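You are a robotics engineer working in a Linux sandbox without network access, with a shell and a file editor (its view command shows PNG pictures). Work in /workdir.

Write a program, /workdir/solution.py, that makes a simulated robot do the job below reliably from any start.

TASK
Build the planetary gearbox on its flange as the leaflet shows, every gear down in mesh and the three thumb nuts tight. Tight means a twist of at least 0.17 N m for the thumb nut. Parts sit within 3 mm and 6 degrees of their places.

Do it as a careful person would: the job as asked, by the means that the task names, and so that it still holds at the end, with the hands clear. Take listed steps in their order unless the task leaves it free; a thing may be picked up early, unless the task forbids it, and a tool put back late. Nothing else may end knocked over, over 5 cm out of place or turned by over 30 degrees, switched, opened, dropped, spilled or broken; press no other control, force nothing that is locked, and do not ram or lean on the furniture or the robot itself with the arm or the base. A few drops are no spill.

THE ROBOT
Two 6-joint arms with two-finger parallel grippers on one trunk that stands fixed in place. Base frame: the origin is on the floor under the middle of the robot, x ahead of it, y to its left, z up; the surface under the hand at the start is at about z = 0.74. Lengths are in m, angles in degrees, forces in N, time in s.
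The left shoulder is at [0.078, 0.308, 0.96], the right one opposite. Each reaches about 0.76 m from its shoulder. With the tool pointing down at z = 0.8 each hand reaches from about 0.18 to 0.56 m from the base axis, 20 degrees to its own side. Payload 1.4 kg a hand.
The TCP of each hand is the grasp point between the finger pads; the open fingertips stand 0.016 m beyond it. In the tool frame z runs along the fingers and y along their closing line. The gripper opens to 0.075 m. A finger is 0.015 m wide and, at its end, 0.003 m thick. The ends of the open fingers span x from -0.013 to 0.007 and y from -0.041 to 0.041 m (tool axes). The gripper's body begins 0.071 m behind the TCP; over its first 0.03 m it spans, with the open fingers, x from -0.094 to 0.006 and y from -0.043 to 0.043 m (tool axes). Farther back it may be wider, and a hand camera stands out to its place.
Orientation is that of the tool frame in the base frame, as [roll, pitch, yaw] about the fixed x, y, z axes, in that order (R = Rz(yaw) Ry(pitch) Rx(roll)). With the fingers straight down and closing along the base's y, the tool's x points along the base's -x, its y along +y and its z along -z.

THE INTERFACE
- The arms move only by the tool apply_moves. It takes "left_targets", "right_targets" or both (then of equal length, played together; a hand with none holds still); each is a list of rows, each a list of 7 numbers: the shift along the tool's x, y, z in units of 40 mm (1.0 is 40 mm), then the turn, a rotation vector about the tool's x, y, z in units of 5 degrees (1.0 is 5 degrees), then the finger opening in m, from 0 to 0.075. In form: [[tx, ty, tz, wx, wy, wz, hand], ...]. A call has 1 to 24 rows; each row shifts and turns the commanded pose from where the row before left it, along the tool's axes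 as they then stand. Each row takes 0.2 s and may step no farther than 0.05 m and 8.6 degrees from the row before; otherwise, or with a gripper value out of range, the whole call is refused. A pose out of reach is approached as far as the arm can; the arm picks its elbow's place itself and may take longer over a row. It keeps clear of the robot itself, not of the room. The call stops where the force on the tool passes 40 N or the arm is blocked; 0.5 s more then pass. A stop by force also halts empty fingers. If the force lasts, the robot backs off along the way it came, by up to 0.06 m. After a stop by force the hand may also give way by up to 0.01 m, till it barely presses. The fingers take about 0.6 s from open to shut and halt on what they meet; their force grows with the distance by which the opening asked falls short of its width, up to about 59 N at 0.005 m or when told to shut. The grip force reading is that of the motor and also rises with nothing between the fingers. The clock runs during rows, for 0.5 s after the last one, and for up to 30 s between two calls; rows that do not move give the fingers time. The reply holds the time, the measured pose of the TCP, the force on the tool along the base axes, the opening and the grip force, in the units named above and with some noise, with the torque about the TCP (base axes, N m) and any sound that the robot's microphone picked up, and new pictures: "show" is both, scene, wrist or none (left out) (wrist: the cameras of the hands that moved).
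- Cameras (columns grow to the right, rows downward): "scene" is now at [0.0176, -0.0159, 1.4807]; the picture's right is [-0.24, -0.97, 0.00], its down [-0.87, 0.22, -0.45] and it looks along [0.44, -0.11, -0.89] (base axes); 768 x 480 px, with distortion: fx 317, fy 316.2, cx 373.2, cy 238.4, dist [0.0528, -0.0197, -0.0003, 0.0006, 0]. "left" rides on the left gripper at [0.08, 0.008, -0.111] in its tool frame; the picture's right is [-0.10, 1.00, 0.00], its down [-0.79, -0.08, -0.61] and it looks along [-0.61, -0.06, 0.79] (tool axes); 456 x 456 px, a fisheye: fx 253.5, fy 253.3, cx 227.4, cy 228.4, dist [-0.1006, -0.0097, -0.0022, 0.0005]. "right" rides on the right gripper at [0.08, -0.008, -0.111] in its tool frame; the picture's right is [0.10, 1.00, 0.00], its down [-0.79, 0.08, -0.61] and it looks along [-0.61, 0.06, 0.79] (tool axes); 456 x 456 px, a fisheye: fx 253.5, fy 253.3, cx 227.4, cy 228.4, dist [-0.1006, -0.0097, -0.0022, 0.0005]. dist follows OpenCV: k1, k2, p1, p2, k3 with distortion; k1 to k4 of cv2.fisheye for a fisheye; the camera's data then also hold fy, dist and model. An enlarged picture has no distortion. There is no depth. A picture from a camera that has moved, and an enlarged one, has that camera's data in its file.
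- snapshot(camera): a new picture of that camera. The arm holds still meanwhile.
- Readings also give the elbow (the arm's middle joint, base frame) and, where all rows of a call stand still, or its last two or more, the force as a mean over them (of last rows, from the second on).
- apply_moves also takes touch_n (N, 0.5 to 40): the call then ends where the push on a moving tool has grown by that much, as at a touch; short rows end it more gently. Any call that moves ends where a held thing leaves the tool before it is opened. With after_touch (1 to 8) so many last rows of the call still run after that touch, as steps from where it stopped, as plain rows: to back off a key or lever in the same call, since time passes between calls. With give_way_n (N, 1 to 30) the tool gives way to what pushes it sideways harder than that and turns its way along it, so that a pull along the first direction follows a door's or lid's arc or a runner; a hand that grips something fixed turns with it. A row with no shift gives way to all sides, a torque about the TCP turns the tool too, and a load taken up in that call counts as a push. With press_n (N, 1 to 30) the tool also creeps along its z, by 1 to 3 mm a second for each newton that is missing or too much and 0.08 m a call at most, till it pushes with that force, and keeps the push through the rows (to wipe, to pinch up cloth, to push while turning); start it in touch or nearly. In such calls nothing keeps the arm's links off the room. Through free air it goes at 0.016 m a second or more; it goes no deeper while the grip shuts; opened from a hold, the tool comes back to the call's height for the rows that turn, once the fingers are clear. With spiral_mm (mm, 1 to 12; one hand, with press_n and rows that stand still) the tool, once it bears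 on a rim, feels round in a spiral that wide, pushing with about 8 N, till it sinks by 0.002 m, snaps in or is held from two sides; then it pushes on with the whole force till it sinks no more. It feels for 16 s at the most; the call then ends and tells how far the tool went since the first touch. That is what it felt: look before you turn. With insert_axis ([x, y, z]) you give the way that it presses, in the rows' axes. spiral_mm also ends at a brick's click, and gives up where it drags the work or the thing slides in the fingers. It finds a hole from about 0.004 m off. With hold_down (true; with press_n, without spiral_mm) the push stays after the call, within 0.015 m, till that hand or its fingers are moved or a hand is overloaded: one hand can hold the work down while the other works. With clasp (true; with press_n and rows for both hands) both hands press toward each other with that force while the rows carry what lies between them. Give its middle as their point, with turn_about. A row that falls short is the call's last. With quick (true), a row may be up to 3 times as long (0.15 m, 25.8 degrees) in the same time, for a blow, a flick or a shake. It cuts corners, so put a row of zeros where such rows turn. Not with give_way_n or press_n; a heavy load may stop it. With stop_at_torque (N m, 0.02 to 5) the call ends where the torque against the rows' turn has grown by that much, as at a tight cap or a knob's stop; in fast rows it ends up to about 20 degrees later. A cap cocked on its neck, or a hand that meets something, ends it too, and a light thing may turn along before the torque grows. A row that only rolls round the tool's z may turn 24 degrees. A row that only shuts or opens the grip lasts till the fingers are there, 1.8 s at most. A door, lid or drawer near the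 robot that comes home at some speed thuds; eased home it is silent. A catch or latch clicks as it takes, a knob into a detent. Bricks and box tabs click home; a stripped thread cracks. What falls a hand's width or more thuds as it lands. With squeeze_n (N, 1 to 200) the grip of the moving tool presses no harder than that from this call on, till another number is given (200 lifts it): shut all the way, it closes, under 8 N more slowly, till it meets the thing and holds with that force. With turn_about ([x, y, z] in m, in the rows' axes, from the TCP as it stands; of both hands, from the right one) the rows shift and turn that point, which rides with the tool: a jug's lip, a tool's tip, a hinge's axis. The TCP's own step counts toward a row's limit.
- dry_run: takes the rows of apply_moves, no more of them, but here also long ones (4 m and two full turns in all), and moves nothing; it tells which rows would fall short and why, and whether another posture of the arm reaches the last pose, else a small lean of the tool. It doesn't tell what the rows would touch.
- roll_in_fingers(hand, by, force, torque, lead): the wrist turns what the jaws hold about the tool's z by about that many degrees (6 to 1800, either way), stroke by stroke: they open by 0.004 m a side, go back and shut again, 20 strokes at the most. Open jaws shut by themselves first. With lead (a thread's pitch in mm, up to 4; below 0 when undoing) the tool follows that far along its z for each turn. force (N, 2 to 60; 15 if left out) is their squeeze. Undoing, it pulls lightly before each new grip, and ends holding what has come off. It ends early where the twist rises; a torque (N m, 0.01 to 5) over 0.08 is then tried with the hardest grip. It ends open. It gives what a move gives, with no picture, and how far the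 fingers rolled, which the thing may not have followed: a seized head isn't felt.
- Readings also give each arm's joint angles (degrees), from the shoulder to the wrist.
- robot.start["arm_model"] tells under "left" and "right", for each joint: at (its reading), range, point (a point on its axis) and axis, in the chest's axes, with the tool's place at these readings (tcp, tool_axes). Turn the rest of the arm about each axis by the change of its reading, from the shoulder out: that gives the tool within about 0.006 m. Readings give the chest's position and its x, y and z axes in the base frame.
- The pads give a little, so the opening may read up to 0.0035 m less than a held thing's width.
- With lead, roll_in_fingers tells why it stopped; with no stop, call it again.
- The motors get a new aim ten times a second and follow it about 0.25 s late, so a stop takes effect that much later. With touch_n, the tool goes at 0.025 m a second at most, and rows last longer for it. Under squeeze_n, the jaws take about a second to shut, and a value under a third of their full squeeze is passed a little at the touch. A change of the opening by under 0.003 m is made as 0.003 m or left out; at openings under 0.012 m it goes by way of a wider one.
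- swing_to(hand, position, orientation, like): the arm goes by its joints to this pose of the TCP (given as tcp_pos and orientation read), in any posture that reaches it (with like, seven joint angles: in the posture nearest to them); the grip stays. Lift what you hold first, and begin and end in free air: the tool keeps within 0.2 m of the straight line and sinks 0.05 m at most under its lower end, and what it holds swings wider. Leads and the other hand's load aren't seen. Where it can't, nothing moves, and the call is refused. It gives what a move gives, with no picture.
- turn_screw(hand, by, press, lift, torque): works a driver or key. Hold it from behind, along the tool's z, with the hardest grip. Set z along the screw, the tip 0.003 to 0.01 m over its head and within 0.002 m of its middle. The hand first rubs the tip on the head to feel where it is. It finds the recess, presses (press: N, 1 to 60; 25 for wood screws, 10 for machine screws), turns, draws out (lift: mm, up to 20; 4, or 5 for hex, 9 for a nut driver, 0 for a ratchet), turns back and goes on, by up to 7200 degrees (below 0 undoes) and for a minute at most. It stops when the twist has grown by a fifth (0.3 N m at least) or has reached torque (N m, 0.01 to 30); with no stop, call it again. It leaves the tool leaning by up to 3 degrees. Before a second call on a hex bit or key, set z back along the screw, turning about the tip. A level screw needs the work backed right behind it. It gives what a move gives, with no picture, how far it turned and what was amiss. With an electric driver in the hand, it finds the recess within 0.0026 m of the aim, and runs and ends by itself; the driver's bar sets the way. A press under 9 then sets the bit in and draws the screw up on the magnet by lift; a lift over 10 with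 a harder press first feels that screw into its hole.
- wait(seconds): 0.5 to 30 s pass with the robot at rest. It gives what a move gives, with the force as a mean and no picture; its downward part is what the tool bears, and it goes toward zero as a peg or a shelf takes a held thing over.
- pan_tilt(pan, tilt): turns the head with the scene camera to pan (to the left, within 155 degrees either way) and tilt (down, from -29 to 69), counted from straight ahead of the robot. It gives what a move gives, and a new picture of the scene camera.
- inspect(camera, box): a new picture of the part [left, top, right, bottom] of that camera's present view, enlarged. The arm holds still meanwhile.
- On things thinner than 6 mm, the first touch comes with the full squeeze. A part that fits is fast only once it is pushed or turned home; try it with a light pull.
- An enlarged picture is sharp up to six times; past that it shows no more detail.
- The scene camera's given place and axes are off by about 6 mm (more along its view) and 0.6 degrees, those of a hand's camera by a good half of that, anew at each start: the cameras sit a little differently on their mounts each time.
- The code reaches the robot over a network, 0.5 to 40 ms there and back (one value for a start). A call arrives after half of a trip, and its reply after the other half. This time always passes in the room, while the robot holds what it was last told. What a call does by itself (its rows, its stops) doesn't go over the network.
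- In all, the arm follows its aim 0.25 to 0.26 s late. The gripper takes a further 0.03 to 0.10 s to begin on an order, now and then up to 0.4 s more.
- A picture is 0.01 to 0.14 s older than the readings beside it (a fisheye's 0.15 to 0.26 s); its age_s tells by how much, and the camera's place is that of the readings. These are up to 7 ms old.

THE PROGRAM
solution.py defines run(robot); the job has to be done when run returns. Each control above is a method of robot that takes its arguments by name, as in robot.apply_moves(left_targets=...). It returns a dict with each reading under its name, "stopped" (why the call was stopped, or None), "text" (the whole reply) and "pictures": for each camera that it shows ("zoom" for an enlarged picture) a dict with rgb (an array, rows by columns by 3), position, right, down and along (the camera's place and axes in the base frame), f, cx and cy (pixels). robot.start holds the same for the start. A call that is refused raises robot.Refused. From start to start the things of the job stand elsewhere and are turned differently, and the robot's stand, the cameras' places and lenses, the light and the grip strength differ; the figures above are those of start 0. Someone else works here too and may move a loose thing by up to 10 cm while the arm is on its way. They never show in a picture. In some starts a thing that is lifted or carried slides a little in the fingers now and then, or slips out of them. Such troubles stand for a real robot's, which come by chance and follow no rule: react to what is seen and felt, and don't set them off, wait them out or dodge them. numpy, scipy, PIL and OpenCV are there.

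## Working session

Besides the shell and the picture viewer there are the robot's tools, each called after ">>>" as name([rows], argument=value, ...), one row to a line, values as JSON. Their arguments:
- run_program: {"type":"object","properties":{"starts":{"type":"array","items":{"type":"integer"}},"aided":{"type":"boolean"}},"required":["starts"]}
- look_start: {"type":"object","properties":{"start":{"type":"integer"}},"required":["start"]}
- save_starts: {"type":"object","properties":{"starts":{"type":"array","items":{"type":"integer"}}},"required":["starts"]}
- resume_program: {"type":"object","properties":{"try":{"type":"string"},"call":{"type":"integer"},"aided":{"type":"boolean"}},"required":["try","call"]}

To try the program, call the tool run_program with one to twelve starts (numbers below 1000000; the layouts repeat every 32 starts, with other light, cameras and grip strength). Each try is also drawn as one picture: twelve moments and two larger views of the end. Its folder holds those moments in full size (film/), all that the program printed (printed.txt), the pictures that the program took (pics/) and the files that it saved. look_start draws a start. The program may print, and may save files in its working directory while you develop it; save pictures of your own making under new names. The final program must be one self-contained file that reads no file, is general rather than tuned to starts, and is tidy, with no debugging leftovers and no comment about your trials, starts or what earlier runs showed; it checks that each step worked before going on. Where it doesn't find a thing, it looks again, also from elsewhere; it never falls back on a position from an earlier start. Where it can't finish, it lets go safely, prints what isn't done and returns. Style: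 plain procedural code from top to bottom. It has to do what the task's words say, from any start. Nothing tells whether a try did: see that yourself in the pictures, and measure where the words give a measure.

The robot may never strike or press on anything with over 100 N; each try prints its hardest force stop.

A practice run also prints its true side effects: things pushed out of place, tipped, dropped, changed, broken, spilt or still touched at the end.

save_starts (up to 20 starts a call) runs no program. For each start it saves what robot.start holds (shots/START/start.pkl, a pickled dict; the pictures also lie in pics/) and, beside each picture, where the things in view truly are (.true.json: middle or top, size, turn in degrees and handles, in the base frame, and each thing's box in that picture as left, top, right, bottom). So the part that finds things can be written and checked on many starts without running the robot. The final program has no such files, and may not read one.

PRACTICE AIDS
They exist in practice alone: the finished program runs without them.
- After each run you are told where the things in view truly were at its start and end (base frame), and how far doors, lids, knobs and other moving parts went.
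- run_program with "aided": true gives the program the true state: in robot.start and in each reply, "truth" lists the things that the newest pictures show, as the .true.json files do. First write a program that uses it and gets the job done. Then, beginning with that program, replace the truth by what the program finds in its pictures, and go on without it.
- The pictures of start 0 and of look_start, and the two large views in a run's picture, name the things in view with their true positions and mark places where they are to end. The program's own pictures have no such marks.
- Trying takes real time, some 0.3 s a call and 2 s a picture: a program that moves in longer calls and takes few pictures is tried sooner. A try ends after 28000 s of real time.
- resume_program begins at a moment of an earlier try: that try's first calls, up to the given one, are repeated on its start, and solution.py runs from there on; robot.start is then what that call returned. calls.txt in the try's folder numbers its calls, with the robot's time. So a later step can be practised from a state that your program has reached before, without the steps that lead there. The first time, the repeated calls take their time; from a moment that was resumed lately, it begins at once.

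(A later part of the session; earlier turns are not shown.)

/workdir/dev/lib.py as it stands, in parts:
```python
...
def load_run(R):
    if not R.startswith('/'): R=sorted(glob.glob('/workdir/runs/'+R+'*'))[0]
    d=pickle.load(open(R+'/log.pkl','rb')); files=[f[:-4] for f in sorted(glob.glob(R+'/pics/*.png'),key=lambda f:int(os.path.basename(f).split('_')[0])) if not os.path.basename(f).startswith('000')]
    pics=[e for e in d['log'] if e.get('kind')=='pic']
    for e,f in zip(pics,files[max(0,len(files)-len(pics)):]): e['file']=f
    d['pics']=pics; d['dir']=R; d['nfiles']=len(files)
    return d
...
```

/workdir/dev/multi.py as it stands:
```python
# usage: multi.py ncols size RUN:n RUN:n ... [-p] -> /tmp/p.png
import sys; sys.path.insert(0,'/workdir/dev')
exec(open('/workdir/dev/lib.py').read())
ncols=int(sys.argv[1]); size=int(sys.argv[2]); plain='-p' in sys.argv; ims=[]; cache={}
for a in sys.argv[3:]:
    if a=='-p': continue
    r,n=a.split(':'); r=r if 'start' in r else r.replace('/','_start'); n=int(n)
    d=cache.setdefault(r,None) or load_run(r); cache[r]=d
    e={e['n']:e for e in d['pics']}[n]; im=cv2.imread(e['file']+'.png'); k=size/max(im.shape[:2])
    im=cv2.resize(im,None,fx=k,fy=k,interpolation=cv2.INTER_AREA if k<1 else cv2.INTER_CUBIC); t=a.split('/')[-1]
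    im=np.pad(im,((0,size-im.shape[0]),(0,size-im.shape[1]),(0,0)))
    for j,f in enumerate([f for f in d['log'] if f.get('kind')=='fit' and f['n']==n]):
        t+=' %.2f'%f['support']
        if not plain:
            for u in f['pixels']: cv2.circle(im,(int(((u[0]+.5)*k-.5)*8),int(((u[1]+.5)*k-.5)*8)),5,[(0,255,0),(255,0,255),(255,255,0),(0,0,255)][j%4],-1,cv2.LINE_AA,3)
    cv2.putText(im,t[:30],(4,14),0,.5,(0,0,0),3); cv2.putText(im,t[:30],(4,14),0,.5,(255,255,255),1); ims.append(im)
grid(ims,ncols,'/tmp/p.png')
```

```bash
cd /workdir && cat src/35_parts.py | sed -n 1,150p; python3 - <<'E'
import pickle,sys
sys.path.insert(0,'dev')
exec(open('/workdir/dev/lib.py').read())
d=load_run('/workdir/runs/031_start160')
for n in (57,59,69,79,93,103,105,106,116,118,121,139,141):
    e=d['pics'][n]
    print(n,[(t['name'][:10],t['centre'],t.get('size')) for t in e['truth'] or [] if 'bush' in t['name'] or 'flange' in t['name']])
E
awk '$1>686 && $1<845' runs/031_start160/log.txt | cut -c1-150 | grep -v "travel\|    left\|locate left fl\|hold bush\|settled" | head -40
```

```text
# ---------------------------------------------------------------- the parts, each in a frame at the middle of its underside

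THIRDS = np.array([0, 120, 240]) * DEG
STUD_RADIUS, STUD_TOP, PIN_RADIUS, STAGE_HEIGHT = 49.0, 103.0, 24.0, 26.0


def add_disc(s, radius, low, high, bore=0.0):
    add_tube(s, radius, low, high, bore=bore)
    add_circle(s, radius, low)
    add_circle(s, radius, high)


def add_pin(s, radius, low, high, chamfer, at=(0, 0)):
    add_tube(s, radius, low, high - 1.3 * chamfer, at)
    add_tube(s, radius - chamfer, high - 1.3 * chamfer, high, at, wall=False)
    add_circle(s, radius - chamfer, high, at)
    add_circle(s, radius, low, at)
    s["bulk"].append((at[0], at[1], radius - chamfer, high - 1, high))


def add_gear(s, high, bore, lying):
    """Twelve teeth with pointed ends. A gear that lies shows their sides and both ends."""
    add_tube(s, 9.7, 0, high, bore=bore, wall=False)
    s["bulk"].append((0, 0, 13.5, 0, high))
    flank = [(9.2, -1.65), (11, -1.65), (13.5, -0.4), (13.5, 0.4), (11, 1.65), (9.2, 1.65)]
    end = [(9.2, -0.8), (12.8, 0), (9.2, 0.8)]
    for a in np.arange(12) * 30 * DEG:
        T = upright(yaw=a)
        add_hull(s, apply(T, [(x, y, z) for x, y in flank for z in (2, high - 2)] + [(x, y, z) for x, y in end for z in (0, high)]))
        add_line(s, apply(T, [(13.55, 0, 3), (13.55, 0, high - 3)]), 1.0 if lying else 4.0)
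        for z in (0, high) if lying else (high,):
            add_line(s, apply(T, [(9.9, -0.9, z), (13.4, 0, z), (9.9, 0.9, z)]))
            add_circle(s, 9.8, z, span=(a + 7 * DEG, a + 23 * DEG))


def add_lugged_wall(s, high, solid):
    s["walls"].append((0, 0, 44, 0, high))
    s["bulk"].append((0, 0, 44, 0, high))
    for a in THIRDS:
        at, T = polar(STUD_RADIUS, a), upright(yaw=a)
        for z in (0, high):
            add_circle(s, 8, z, at, (a - 80 * DEG, a + 80 * DEG))
            add_circle(s, 44, z, span=(a + 11.8 * DEG, a + 108.2 * DEG))
            for side in (1, -1):
                add_line(s, apply(T, [(50.4, side * 7.88, z), (43.1, side * 9, z)]))
        add_circle(s, 2.82, high, at)
        s["bulk"].append((at[0], at[1], 8.5, 0, high))
        if solid:
            add_tube(s, 8, 0, high, at, bore=2.8)
            add_hull(s, apply(T, [(x, side * y, z) for x, y in ((43.1, 9), (46.2, 8)) for side in (1, -1) for z in (0, high)]))


def part_shape(kind, lying=False):
    s = dict(shape(), kind=kind)
    if kind == "flange":
        add_disc(s, 60, 0, 20, bore=14.9)
        add_tube(s, 15, 0, 9.8, bore=10, wall=False)
        for radius, z in ((15.2, 20), (10.05, 9.8)):
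            add_circle(s, radius, z)
        for a in THIRDS:
            add_pin(s, 2.5, 20, STUD_TOP, 1.0, polar(STUD_RADIUS, a))
    if kind == "bush":
        add_disc(s, 18.9, 9.6, 17.6, bore=8.3)
        add_tube(s, 14.6, 0, 9.6, bore=8.3)
        add_circle(s, 9.55, 17.6)
        add_circle(s, 14.6, 0.8)
        add_circle(s, 8.3, 0)
    if kind in ("blue", "orange"):
        low = 22 if kind == "blue" else 16
        add_disc(s, 28.87, low, low + 8)
        for a in THIRDS:
            add_pin(s, 4, low + 8, low + 24, 1.45, polar(PIN_RADIUS, a))
    if kind == "blue":
        add_disc(s, 7.9, 1.5, 22) if lying else add_tube(s, 7.9, 0, 22)
    if kind == "orange":
        add_gear(s, 16, 0, lying)
    if kind == "ring":
        add_lugged_wall(s, 26, True)
        add_tube(s, 44, 0, 26, bore=38.4, wall=False)
        add_tube(s, 43, 14, 24, bore=35.5, wall=False)
        s["bulk"].append((0, 0, 34.5, 14, 26))
        for a in np.arange(5, 360, 10) * DEG:
            add_line(s, apply(upright(yaw=a), [(38.2, -0.8, 26), (34.8, 0, 26), (38.2, 0.8, 26)]), 1.4)
            add_line(s, apply(upright(yaw=a), [(38.2, -0.8, 14), (34.8, 0, 14), (38.2, 0.8, 14)]), 3.0)
            add_circle(s, 38.35, 26, span=(a + 2.5 * DEG, a + 7.5 * DEG))
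    if kind == "cover":
        add_lugged_wall(s, 15, False)
        add_disc(s, 13, 15, 27, bore=5.4)
        add_circle(s, 5.44, 27)
    if kind in ("planet", "planet's hub"):
        for radius, z in ((5.2, 18.1), (4.25, 17.05), (5.2, -0.1), (4.25, 0.95))[:4 if lying else 2]:
            add_circle(s, radius, z)
    if kind == "planet":
        add_gear(s, 18, 4.25, lying)
    if kind == "planet's hub":
        add_tube(s, 9.7, 0, 18, bore=4.25, wall=False)
        add_circle(s, 9.8, 18)
        s["bulk"].append((0, 0, 13.5, 0, 18))
    if kind == "red":
        add_gear(s, 18, 0, lying)
        add_pin(s, 4.95, 18, 48.1, 1.55)
    if kind == "nut":
        add_disc(s, 11.8, 3.8, 12.8, bore=2.8)
        add_disc(s, 7.45, 0, 3.8)
        for z in (0, 12.8):
            add_circle(s, 2.8, z)
    if kind == "stud's tip":
        add_pin(s, 2.5, -5, 0, 1.0)
    if kind == "holder":
        corners = np.array([polar(20 * 2 ** 0.5, a * DEG) for a in range(45, 406, 90)])
        for scale, z in ((1, 0), (1, 27), (0.4, 27)):
            add_line(s, corners * scale + z * UP)
        for corner in corners[:4]:
            add_line(s, [corner, corner + 27 * UP])
            s["bulk"].append((corner[0] * 0.7, corner[1] * 0.7, 8, 0, 27))
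        add_hull(s, np.vstack([corners, corners + 27 * UP]))
        s["bulk"].append((0, 0, 20, 0, 27))
    if kind == "leaflet":
        add_line(s, [(0, 210, 1), (0, -210, 1), (148.5, -210, 257), (148.5, 210, 257), (0, 210, 1)], 5.0)
        s["bulk"] += [(148.5 * (1 + side * share), y, 0, 257 * (1 - share), 257 * (1 - share))
                      for y in np.linspace(-210, 210, 36) for share in np.linspace(0, 1, 25) for side in (-1, 1) if side < 0 or abs(y) > 200]
    return dict(finished(s), lying=part_shape(kind, True) if kind in ("planet", "red", "blue", "orange") and not lying else None)


COUNT = {"flange": 1, "bush": 1, "blue": 1, "orange": 1, "ring": 2, "planet": 6, "red": 1, "cover": 1, "nut": 3, "holder": 1, "leaflet": 1}
# The turn after which a part looks the same again; round ones have none.
PERIOD = {"flange": 120, "blue": 120, "orange": 120, "ring": 120, "cover": 120, "planet": 30, "red": 30, "holder": 90}
# The height of the middle of a part's widest piece, which looks the same upside down.
WAIST = {"bush": 13.6, "blue": 26, "orange": 20, "ring": 13, "planet": 9, "red": 9, "cover": 7.5, "nut": 8.3}
SHAPES = {kind: part_shape(kind) for kind in COUNT}
HUB, TIP = part_shape("planet's hub"), part_shape("stud's tip")
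SIZE = {kind: norm(s["skin"][:, :2]).max() for kind, s in SHAPES.items()}
HEIGHT = {kind: s["skin"][:, 2].max() for kind, s in SHAPES.items()}
things = []


def add_thing(kind, T):
    things.append({"kind": kind, "T": T, "where": "table"})
    return things[-1]


def the(kind, where=None):
    return [thing for thing in things if thing["kind"] == kind and where in (None, thing["where"])]


def stack():
    return [thing for thing in things if thing["where"] == "stack"]

57 [('gearbox fl', [0.374, -0.087, 0.791], [0.12, 0.12, 0.103]), ('bronze bus', [0.376, -0.088, 0.776], [0.038, 0.038, 0.018])]
59 [('gearbox fl', [0.374, -0.087, 0.791], [0.12, 0.12, 0.103]), ('bronze bus', [0.374, -0.085, 0.768], [0.038, 0.038, 0.018])]
69 [('gearbox fl', [0.375, -0.087, 0.791], [0.12, 0.12, 0.103]), ('bronze bus', [0.374, -0.086, 0.777], [0.038, 0.038, 0.018])]
79 [('gearbox fl', [0.375, -0.086, 0.791], [0.12, 0.12, 0.103]), ('bronze bus', [0.375, -0.086, 0.776], [0.038, 0.038, 0.018])]
93 [('gearbox fl', [0.376, -0.086, 0.791], [0.12, 0.12, 0.103]), ('bronze bus', [0.376, -0.086, 0.775], [0.038, 0.038, 0.018])]
103 [('gearbox fl', [0.376, -0.086, 0.791], [0.12, 0.12, 0.103]), ('bronze bus', [0.378, -0.088, 0.774], [0.038, 0.038, 0.018])]
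105 [('gearbox fl', [0.377, -0.085, 0.791], [0.12, 0.12, 0.103]), ('bronze bus', [0.365, 0.031, 0.769], [0.038, 0.038, 0.018])]
106 [('gearbox fl', [0.377, -0.085, 0.791], [0.12, 0.12, 0.103]), ('bronze bus', [0.367, 0.029, 0.749], [0.038, 0.038, 0.018])]
116 [('gearbox fl', [0.377, -0.085, 0.791], [0.12, 0.12, 0.103]), ('bronze bus', [0.427, 0.034, 0.749], [0.038, 0.038, 0.018])]
118 [('gearbox fl', [0.377, -0.085, 0.791], [0.12, 0.12, 0.103]), ('bronze bus', [0.427, 0.034, 0.749], [0.038, 0.038, 0.018])]
121 [('gearbox fl', [0.377, -0.085, 0.791], [0.12, 0.12, 0.103]), ('bronze bus', [0.427, 0.034, 0.749], [0.038, 0.038, 0.018])]
139 [('gearbox fl', [0.377, -0.085, 0.791], [0.12, 0.12, 0.103]), ('bronze bus', [0.377, -0.085, 0.759], [0.038, 0.038, 0.018])]
141 [('gearbox fl', [0.377, -0.085, 0.791], [0.12, 0.12, 0.103]), ('bronze bus', [0.377, -0.085, 0.759], [0.038, 0.038, 0.018])]
 687.4 p104    lower left 3.30 stuck 5 [ 0.54 -0.33 -0.21 -0.28 -0.54] F [ 8.3  -8.44 -0.09]
 687.4 p104 FIT bush left 3.30 of 9.60
 691.3 p104 SETBACK the bush would not go in ['run', 'do_next_piece', 'build_next', 'fit_in']
 706.6 p106    lower left 10.71 stuck 0 [ 0.98 -0.34 -0.24 -0.11  0.14] F [ 0.13 -0.08  1.57]
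 708.4 p106    lower left 10.38 stuck 1 [ 1.97 -0.72 -0.37 -0.26  0.17] F [-0.98  0.78  5.2 ]
 710.1 p106    lower left 10.56 stuck 2 [ 1.69 -1.13 -0.37 -0.28  0.12] F [1.25 0.31 5.41]
 715.7 p107 locate left bush sup 0.92 miss [ 2.85  0.02  0.07 -0.06  0.13  0.  ] surprise 0.88 radius 14.00
 715.7 p107 FACE 0.92 0.63
 724.0 p114 survey cover 0 [0.8]
 724.0 p114 survey ring 0 [0.91 0.89]
 724.0 p114 survey blue 0 [0.95]
 724.0 p114 survey blue 44.00 []
 724.0 p114 survey orange 0 [0.88]
 724.0 p114 survey orange 44.00 []
 724.0 p114 survey red 0 [0.85]
 724.0 p114 survey bush 0 [0.86]
 724.0 p114 survey holder 0 [0.83]
 724.0 p114 survey nut 0 [0.88 0.87 0.5  0.91 0.58 0.49 0.56 0.6  0.48 0.51]
 724.0 p114 survey planet 0 [0.63 0.65 0.62 0.64 0.66 0.64]
 724.0 p114 SURVEY True missing {} lying []
 724.0 p114 CHECKPOINT 531 built 0
 738.5 p115 locate right bush sup 0.29 miss [10.28 -2.43 -0.02 -0.    0.    0.  ] surprise 9.15 radius 14.00
 738.5 p116 locate right bush sup 0.27 miss [-31.65  18.66   0.     0.01  -0.    -0.  ] surprise 112.25 radius 35.00
 738.5 p116 SETBACK the bush is not where it was ['run', 'do_next_piece', 'build_next', 'look_first', 'find_loose', 'lose']
 759.9 p118 HUNT bush [374.07  30.01] top 20 sup 0.73 [385.87 -81.63 751.  ] tilt 0.57
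 759.9 p119 find bush 0.35 [-3.21  7.39 -4.16 -0.77 -0.09 -0.01] tilt 0.83
 768.6 p126 survey cover 0 [0.8]
 768.6 p126 survey ring 0 [0.91 0.89]
 768.6 p126 survey blue 0 [0.95]
 768.6 p126 survey blue 44.00 []
 768.6 p126 survey orange 0 [0.88]
 768.6 p126 survey orange 44.00 []
 768.6 p126 survey red 0 [0.84]
 768.6 p126 survey bush 0 [0.88]
 768.6 p126 survey holder 0 [0.82]
 768.6 p126 survey nut 0 [0.87 0.89 0.47 0.91 0.47 0.57 0.45 0.58 0.49 0.52]
 768.6 p126 survey planet 0 [0.63 0.62 0.65 0.65 0.66 0.64]
 768.6 p126 SURVEY True missing {} lying []
 768.6 p126 CHECKPOINT 562 built 0
 782.5 p127 locate right bush sup 0.90 miss [-1.37  1.12 -0.56  0.04  0.12  0.  ] surprise 0.44 radius 14.00
```

```bash
cd /workdir && sed -n 1,135p src/60_plan.py; grep -h "grip bush" runs/031_start*/log.txt | cut -c1-120 | head -20; grep -m2 -h "hold bush" runs/031_start160/log.txt
```

```text
# ---------------------------------------------------------------- keeping clear, and choosing grips and places

PAD = np.array([-0.5, 0.0, 16.0])
# The gripper's body, the wrist and the camera on its stalk, as boxes in the tool's frame with some room round them.
HAND_BOXES = np.array([[(-100, -50, -101), (12, 50, -66)], [(-100, -55, -300), (15, 55, -101)],
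                       [(8, -28, -148), (97, 28, -96)], [(80, -28, -148), (110, 28, -111)]], float)
CAMERA_CORNERS = [(x, y, z) for x, z in ((90, -103), (103.5, -121), (85, -137)) for y in (-22, 22)]
# For each kind: how far from its axis it is gripped, how high the fingertips are for building it in and for moving it, its width there.
GRIP = {"flange": (49, 27, 27, 5), "bush": (0, 11, 7, 38), "blue": (0, 19, 19, 58), "orange": (0, 17, 13, 58),
        "ring": (39.3, 15.5, 13, 9.5), "planet": (0, 10, 4, 26.3), "red": (0, 26, 26, 9.8), "cover": (0, 16.5, 16.5, 26),
        "nut": (0, 4.5, 3, 23.6)}
BUILDING_LEANS = (0, 8, 16)
MOVING_LEANS = (0, 10, 20, 28, 36, 42, 47, 51, 54)
# How far from upright a part may be let go and still come to stand.
LEEWAY = {"blue": 5, "orange": 14, "red": 22, "planet": 32, "bush": 38, "nut": 42, "ring": 42, "cover": 35}
work = {"spot": None, "setbacks": 0, "unsure": True, "lost": []}
dice = np.random.default_rng(0)


def corners_of(boxes):
    return np.array([(x, y, z) for low, high in boxes for x in (low[0], high[0]) for y in (low[1], high[1]) for z in (low[2], high[2])])


def obstacles(p=None, skip=None):
    near = [apply(thing["T"], SHAPES[thing["kind"]]["skin"]) for thing in things if thing["where"] != "hand" and thing is not skip]
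    points = np.vstack(near + [np.zeros((1, 3))])
    return points if p is None else points[norm(points[:, :2] - p[:2]) < np.clip(130 + 2 * (points[:, 2] - p[2]), 130, 350)]


def load_boxes(arm):
    if not arm["held"]:
        return np.zeros((0, 2, 3))
    points = apply(arm["hold"], SHAPES[arm["held"]["kind"]]["skin"])
    return np.array([[points.min(0), points.max(0)]])


def lowest(T, width, load=()):
    """How high above the table the lowest point of the hand and its load is."""
    fingers = [(x, side * width / 2, z) for z, back, front, _, _ in FINGER for x in (back, front) for side in (1, -1)]
    return apply(T, np.vstack([fingers, CAMERA_CORNERS, corners_of([*HAND_BOXES[:2], *load])]))[:, 2].min() - TABLE


def clearance(T, width, points, load=()):
    """How far the hand at T, opened to width, stays from the points."""
    if len(points) == 0:
        return 99.0
    P = apply(inverse(T), points)
    back, front, inner, outer = (np.interp(-P[:, 2], -FINGER[:, 0], FINGER[:, k]) for k in (1, 2, 3, 4))
    across = np.abs(P[:, 1]) - width / 2
    gaps = np.stack([np.maximum(0.72 * (back - P[:, 0]), P[:, 0] - front), np.maximum(inner - across, across - outer),
                     np.maximum(P[:, 2] - 16, -70 - P[:, 2])], 1)
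    return min(norm(gap.clip(0)).min() for gap in [gaps] + [np.maximum(low - P, P - high) for low, high in [*HAND_BOXES, *load]])


def raised(arm, T, height, pull, righted):
    """Joint angles for the pose T lifted that high above the table and about that far drawn in, or None."""
    way = bearing(arm, T[:3, 3])
    if righted:
        T = tool_pose(T[:3, 3], way + np.clip(wrap(heading_of(T) - way), -80 * DEG, 80 * DEG), 10 * DEG)
    lift = max(0, height - lowest(T, arm["grip"], load_boxes(arm))) * UP
    for inward in sorted(range(-60, 400, 20), key=lambda inward: abs(inward - pull - 5)):
        q = reachable(arm, shifted(T, lift - polar(min(inward, max(0, distance_from(arm, T[:3, 3]) - 280)), way)))
        if q is not None:
            return q
    return None


def route(arm, T, height, pull, climb, righted):
    """Joint angles to T by way of raised poses. It climbs to T from so far off."""
    here = tool_now(arm)
    way = difference(T, here) * [1, 1, 0, 1, 1, 1]
    ahead = [nudged(here, way * (1 - climb / norm(way[:2])))] if 0 < climb < norm(way[:2]) else []
    stations = [raised(arm, U, height, pull, righted) for U in [here, *ahead, T] if height]
    if righted:
        stations = [raised(arm, here, height / 2, 0, False), *stations, raised(arm, T, height / 2, 0, False)]
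    stations = [arm["now"]] + [q for q in stations if q is not None] + [reachable(arm, T)]
    if stations[-1] is None:
        raise RuntimeError("a pose is out of reach")
    return [q for a, b in zip(stations, stations[1:]) if np.abs(a - b).max() > 0.2 * DEG or b is stations[-1] for q in joint_path(arm, a, b)]


def clear_route(arm, T, width):
    """The lowest route to T that keeps well clear of everything, or else the roomiest that touches nothing."""
    points, load = obstacles(), load_boxes(arm)
    room_at = lambda U: min(clearance(U, width, points, load), lowest(U, width, load))
    least, options = min(room_at(tool_now(arm)), room_at(T)) - 2, []
    low_ways = [(height, 0, climb, False) for height in (50, 70) for climb in (140, 190, 240)] if arm["held"] and lowest(T, width, load) > 90 else []
    high_ways = [(height, pull, 0, righted) for righted in (False, True) for height, pull in ((75, 0), (135, 0), (135, 80), (160, 200))]
    for way in low_ways + [(0, 0, 0, False)] + high_ways:
        path = route(arm, T, *way)
        poses = [true_pose(arm, (a + b) / 2) for a, b in zip(path, path[1:])] + [true_pose(arm, q) for q in path]
        away = np.array([min(norm(U[:3, 3] - T[:3, 3]), norm(U[:3, 3] - tool_now(arm)[:3, 3])) for U in poses])
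        room = np.array([room_at(U) - 3 * (not clear_of_trunk(U)) for U in poses])
        spare = (room - np.minimum(min(least, 14) + 0.3 * away, 20)).min()
        if (room >= np.minimum(least + 0.05 * away, 2)).all():
            options.append((spare, path))
            if spare >= 0:
                break
    trace("   travel", arm["hand"], way, "spare", max([float(o[0]) for o in options], default=-99.0), T[:3, 3])  #DBG
    if not options:
        raise RuntimeError("no clear way was found")
    return max(options, key=lambda option: option[0])[1]


def travel(arm, T, grip=None, alone=True):
    """Takes the hand to T, with the other arm parked."""
    for other in arms.values():
        if alone and other is not arm:
            park(other)
    regain_aim(arm)
    path = clear_route(arm, T, arm["width"] if grip is None else grip)
    arm["parked"] = False
    stopped = drive(arm, path, grip)
    if stopped and (stopped != FELL_SHORT or norm((tool_now(arm) - T)[:3, 3]) > 20):
        raise RuntimeError("the arm was stopped on its way")
    relax(arm)


def park(arm):
    """Swings an arm out to its side, away from the other one and out of the head's view."""
    if not arm["parked"]:
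        if not things:
            drive(arm, joint_path(arm, arm["now"], reachable(arm, tool_pose(out_from(arm, 230, bearing(arm, tool_now(arm)[:3, 3]), 990), heading_of(tool_now(arm))))))
        travel(arm, tool_pose(out_from(arm, 240, arm["side"] * 65 * DEG, 960), arm["side"] * 65 * DEG), alone=False)
        arm["parked"] = True


def grips(kind, leans, building):
    """The tool's poses in a part's frame at which it can be gripped, each with its lean."""
    radius, height = GRIP[kind][0], GRIP[kind][1 if building else 2]
    for heading in (np.arange(15, 360, 30) if kind == "planet" else np.arange(5, 360, 10)) * DEG:
        ways = THIRDS if kind == "flange" else (heading + 90 * DEG, heading - 90 * DEG) if radius else (0,)
        for way in ways:
 306.1 p47  grip bush width 36.90 squeeze 59.10 [-0.03  1.29 -1.27  0.5  -0.26 -0.75]
 804.5 p128 grip bush width 36.90 squeeze 59.20 [-0.01  0.07  0.97  0.14  0.35 -0.11]
 438.9 p62  grip bush width 36.70 squeeze 56.00 [ 0.28 -0.03  1.66 -0.17 -0.01 -0.23]
 493.4 p67  grip bush width 36.40 squeeze 56.20 [ 0.02  0.46  0.68 -0.17  0.07 -0.05]
 225.3 p37  grip bush width 36.60 squeeze 49.80 [ 0.38  0.81 -0.71  0.07 -0.03  0.23]
 218.5 p35  grip bush width 36.40 squeeze 60.00 [-0.52  0.78 -0.43  0.03  0.32  0.43]
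 220.2 p36  grip bush width 36.60 squeeze 56.50 [-1.14 -0.52  0.05 -0.2   0.24  0.09]
 235.8 p37  grip bush width 37.10 squeeze 56.10 [-0.09 -0.08 -1.13 -0.09 -0.09  0.05]
 285.9 p42  grip bush width 36.80 squeeze 56.00 [-0.16 -0.28 -0.47 -0.07  0.09 -0.01]
 348.6 p54  grip bush width 36.70 squeeze 59.50 [-0.32 -1.2   0.55 -0.1  -0.07 -0.35]
 395.9 p59  grip bush width 36.40 squeeze 59.00 [ 0.62 -0.12 -0.06  0.03 -0.04  0.1 ]
 314.6 p48  grip bush width 36.70 squeeze 59.70 [-1.05  0.5  -0.1  -0.06  0.03 -0.74]
 324.4 p48  grip bush width 36.80 squeeze 56.60 [-0.57 -0.72  1.13 -0.29  0.44 -0.54]
 376.5 p53  grip bush width 36.50 squeeze 57.50 [ 0.78 -0.84  0.3   0.44  0.37 -0.44]
 257.3 p38  grip bush width 36.40 squeeze 60.30 [-0.14  0.02  0.35 -0.05  0.28  0.08]
 237.4 p37  grip bush width 36.50 squeeze 52.00 [-0.25  0.88  0.11  0.09 -0.26 -0.44]
 223.0 p35  grip bush width 36.80 squeeze 51.70 [-0.82  1.03  0.51  0.1   0.34 -0.1 ]
 458.1 p69  grip bush width 36.40 squeeze 52.00 [ 0.55  1.24  0.05 -0.05 -0.3   0.11]
 309.4 p48  hold bush sup 0.90 change [-0.39  0.09  0.25 -0.52  0.86  0.  ] tilt 0.44
 318.0 p49  hold bush sup 0.92 change [-0.06  0.1   0.07  0.42  0.24 -0.  ] tilt 0.79
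```

```bash
cd /workdir && for f in runs/028_start*/log.txt runs/031_start*/log.txt; do awk -v f=$f '/BUILD 0 bush/{b=$0; g=""; h=""} /grip bush/{g=$0} /hold bush/{if(h=="")h=$0} /FIT bush/{ if(!done[b]++){ sub(/.*lean/,"lean",b); sub(/.*\[/,"[",g); sub(/.*change/,"",h); print substr(f,6,12), "left",$6, b, g, h}}' $f; done | sed -E 's/ +/ /g' | sort -k3 -n | cut -c1-150; sed -n 135,175p src/60_plan.py
```

```text
028_start18/ left -0.86 lean 0.00 twist 76.16 [ 0.67 0.63 1.03 -0.32 -0.33 -0.12] [ 0.43 0.06 -0.23 0.43 -0.23 -0.01] tilt 0.62
028_start14/ left -0.39 lean 0.00 twist -0.78 [ 0.08 -0.59 0.55 -0.49 -0.39 0.47] [ 0.03 -0.3 -0.22 0.18 0.49 0. ] tilt 0.42
028_start13/ left -0.38 lean 0.00 twist 44.84 [-0.34 -0.34 -0.05 0.92 0.14 0.45] [ 0.19 -1.1 -0.71 0.36 0.21 -0.01] tilt 0.82
031_start161 left -0.10 lean 0.00 twist -13.46 [ 0.02 0.46 0.68 -0.17 0.07 -0.05] [ 0.24 0.34 -0.32 0.43 0.32 -0.01] tilt 0.82
031_start160 left -0.07 lean 0.00 twist 8.16 [-0.01 0.07 0.97 0.14 0.35 -0.11] [ 0.3 -0.26 0.6 0.25 0.18 -0.01] tilt 1.07
031_start170 left 0.15 lean 0.00 twist 16.21 [-1.05 0.5 -0.1 -0.06 0.03 -0.74] [-0.43 0.36 0.09 0.21 0.44 -0.01] tilt 1.42
028_start16/ left 0.17 lean 0.00 twist -1.12 [ 0.43 0.62 1.14 -0.18 -0.06 0.02] [-0.19 0.28 -0.04 0.31 -0.15 -0. ] tilt 0.84
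028_start20/ left 0.19 lean 0.00 twist 21.86 [ 1.07 1.02 0.56 -0.18 -0.25 0.38] [ 0.62 0.17 -0.41 0.35 -0.08 -0. ] tilt 0.24
028_start19/ left 0.64 lean 0.00 twist 17.04 [ 0.82 0.45 0.35 0.04 -0.41 -0.32] [-0.1 -0.02 -0.26 -0.16 0.28 0. ] tilt 0.95
031_start169 left 0.77 lean 0.00 twist -4.27 [ 0.62 -0.12 -0.06 0.03 -0.04 0.1 ] [ 0.06 0.56 0.03 0.66 0.36 -0. ] tilt 0.74
031_start173 left 0.82 lean 0.00 twist -34.90 [ 0.78 -0.84 0.3 0.44 0.37 -0.44] [-0.02 0.23 -0.14 0.36 0.39 -0. ] tilt 0.92
031_start174 left 0.85 lean 0.00 twist -10.10 [-0.14 0.02 0.35 -0.05 0.28 0.08] [-0.08 0.1 0.06 0.18 0.2 -0. ] tilt 0.21
028_start12/ left 0.94 lean 0.00 twist 98.19 [ 0.7 0.65 0.99 -0.13 -0.2 0.2 ] [-0.18 0.25 0.21 0.08 0.47 -0. ] tilt 1.25
031_start177 left 1.40 lean 0.00 twist 99.19 [-0.25 0.88 0.11 0.09 -0.26 -0.44] [-0.33 0.47 0.57 0.07 0.99 0. ] tilt 1.65
028_start17/ left 1.46 lean 0.00 twist 105.60 [-0.81 -0.03 -0.23 -0.15 -0.24 -0.62] [-0.13 -0.55 -0.44 -0.23 0.8 0. ] tilt 1.29
031_start165 left 1.56 lean 0.00 twist 8.48 [-1.14 -0.52 0.05 -0.2 0.24 0.09] [-0.21 0.2 0.98 0.79 0.56 0.01] tilt 1.02
031_start162 left 1.81 lean 0.00 twist 54.32 [ 0.38 0.81 -0.71 0.07 -0.03 0.23] [ 0.37 0.02 -0.53 -0.04 0.14 0. ] tilt 0.64
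031_start181 left 1.82 lean 0.00 twist 19.73 [ 0.55 1.24 0.05 -0.05 -0.3 0.11] [0.08 0.35 0.24 0.32 0.49 0. ] tilt 0.30
028_start130 left 1.93 lean 0.00 twist 3.55 [ 0.76 0.43 -0.99 -0.17 0.16 0.44] [ 0.58 0.17 -0.33 0.35 -0.01 0. ] tilt 0.15
031_start167 left 2.14 lean 0.00 twist -8.33 [-0.16 -0.28 -0.47 -0.07 0.09 -0.01] [-0.33 0.13 0.39 0.15 0.39 -0. ] tilt 0.39
028_start15/ left 2.27 lean 0.00 twist -40.54 [-0.2 0.5 -0.91 -0.13 -0.57 0.5 ] [-0.07 0.18 0.63 0.24 0.39 -0. ] tilt 0.79
031_start163 left 2.30 lean 0.00 twist -26.68 [-0.52 0.78 -0.43 0.03 0.32 0.43] [ 0. -0.02 -0.16 0.45 -0.01 -0.01] tilt 1.31
031_start160 left 3.28 lean 0.00 twist 90.28 [-0.03 1.29 -1.27 0.5 -0.26 -0.75] [-0.39 0.09 0.25 -0.52 0.86 0. ] tilt 0.44
031_start160 left 3.49 lean 0.00 twist 90.28 [-0.03 1.29 -1.27 0.5 -0.26 -0.75] [-0.39 0.09 0.25 -0.52 0.86 0. ] tilt 0.44
        for way in ways:
            for lean in np.array(leans) * DEG:
                tip = polar(radius, way, height + 7 * abs(np.sin(lean))) + polar(5 * np.sin(lean) ** 2, heading)
                yield tool_pose(tip, heading, lean) @ frame(-PAD), lean


def all_grips(kind):
    """As grips, from all sides, for a part that does not stand. A planet can also be taken by its ends."""
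    radius, middle, behind = GRIP[kind][0], np.mean(GRIP[kind][1:3]) + 4.5, frame((-2.5, 0, -12))
    for heading in (np.arange(15, 360, 30) if kind == "planet" else np.arange(5, 360, 10)) * DEG:
        for way in (heading + 90 * DEG, heading - 90 * DEG) if radius else (0,):
            for lean in np.arange(-170, 181, 10) * DEG:
                for height in middle + np.array([0, -2, 2, -4, 4] + [-7, 8, 12] * (kind == "red")):
                    yield tool_pose(polar(radius, way, height), heading, lean) @ behind
        for side in (1, -1) if kind == "planet" else ():
            yield upright(z=WAIST[kind], yaw=heading) @ frame(R=turn((side * 90 * DEG, 0, 0))) @ behind


def room_round(thing):
    return 6 if thing["where"] != "work" else 3.5 if tilt_of(thing["T"]) < 15 * DEG else 2.5


def width_at(kind, G):
    return HEIGHT[kind] if abs(G[2, 1]) > 0.9 else GRIP[kind][3]


def opening_for(kind, room, G=np.eye(4)):
    return min(OPEN, max(14, width_at(kind, G) + 2 * room))


def pose_cost(arm, T, width, points, known, brush=0):
    """How awkward a pose of the hand is; infinite where it is plainly out of reach, or would touch something before the last brush mm."""
    wrist = apply(T, [-44, 0, -240])
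    way = bearing(arm, wrist)
    stretch, twist = norm(wrist - out_from(arm, 20, way, arm["points"][1][2])), abs(wrap(heading_of(T) - way))
    if stretch > 545 or twist > 108 * DEG or distance_from(arm, T[:3, 3]) < 230:
        return np.inf
    key = (T[:3] * [200, 200, 200, 1]).round().tobytes()
    if key not in known:
        known[key] = clearance(shifted(T, (3.5 + brush) * UP), width, points) if lowest(T, width) > 1 else 0
    if known[key] < (0.8 if brush else 2.5):
```

```bash
cd /workdir && awk '$1>245 && $1<335' runs/031_start181/log.txt | cut -c1-150 | grep -v "travel\|    left\|pull\|settled\|survey" | head -30; python3 - <<'E'
import pickle,sys
sys.path.insert(0,'dev')
exec(open('/workdir/dev/lib.py').read())
d=load_run('/workdir/runs/031_start181')
for n in range(39,49):
    e=d['pics'][n]
    print(n,[(t['centre'],t.get('yaw')) for t in e['truth'] or [] if 'flange' in t['name']])
E
python3 dev/multi.py 4 330 031/181:40 031/181:41 031/181:42 031/181:43 031/181:44 031/181:45 031/181:46 031/181:47
```

```text
 246.9 p38  locate left bush sup 0.91 miss [ 0.46  2.56 -1.73  0.05  0.15  0.  ] surprise 1.21 radius 14.00
 246.9 p38  FACE 0.91 0.64
 246.9 p38  CHECKPOINT 178 built 0
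 246.9 p38  DRAW left [594.76  81.24] to [410. 160.] lean 28.00
 254.2 p39  locate left flange sup 0.83 miss [-1.06 -0.06  0.88 -0.02  0.12  0.23] surprise 0.33 radius 14.00
 263.6 p39  grip flange width 4.60 squeeze 52.40 [-1.24  0.44  0.23 -0.22 -0.32 -0.79]
 271.7 p40  drawn 0.71 [561.85  87.32 740.48] tilt 1.02
 277.6 p41  drawn 0.83 [528.68  96.28 740.15] tilt 0.26
 283.6 p42  drawn 0.83 [494.54 106.08 740.4 ] tilt 0.27
 289.7 p43  drawn 0.82 [460.18 116.53 740.73] tilt 0.31
 295.6 p44  drawn 0.86 [427.64 128.01 740.96] tilt 0.39
 301.6 p45  drawn 0.41 [393.53 133.62 737.84] tilt 1.78
 310.2 p46  locate left flange sup 0.39 miss [ 8.78 14.58 -0.05 -0.   -0.13 20.01] surprise 8.46 radius 28.95
 310.2 p47  locate left flange sup 0.53 miss [-25.63 -21.45   2.75  -0.04  -0.14 -24.85] surprise 24.04 radius 35.00
 310.2 p47  SETBACK the flange is not where it was ['run', 'do_next_piece', 'prepare_work_spot', 'draw_flange', 'find_loose', 'lose']
 320.1 p54  SURVEY True missing {} lying []
 320.1 p54  CHECKPOINT 244 built 0
 333.5 p55  locate left cover sup 0.82 miss [ 0.6  -0.85  1.01 -0.17  0.06 -0.6 ] surprise 0.56 radius 14.00
 333.5 p55  FACE 0.82 0.60
 333.5 p55  SHIFT cover left [408.28   6.89] to [400. 576.] lean 10.00 tilt 0.00 to 0.00
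39 [([0.56, 0.081, 0.792], 106.0)]
40 [([0.527, 0.089, 0.791], 96.0)]
41 [([0.492, 0.098, 0.792], 86.0)]
42 [([0.457, 0.109, 0.792], 77.0)]
43 [([0.424, 0.121, 0.792], 61.0)]
44 [([0.381, 0.13, 0.792], 22.0)]
45 [([0.38, 0.13, 0.791], 21.0)]
46 [([0.38, 0.13, 0.791], 21.0)]
47 [([0.38, 0.13, 0.791], 21.0)]
48 [([0.38, 0.13, 0.791], 21.0)]
```

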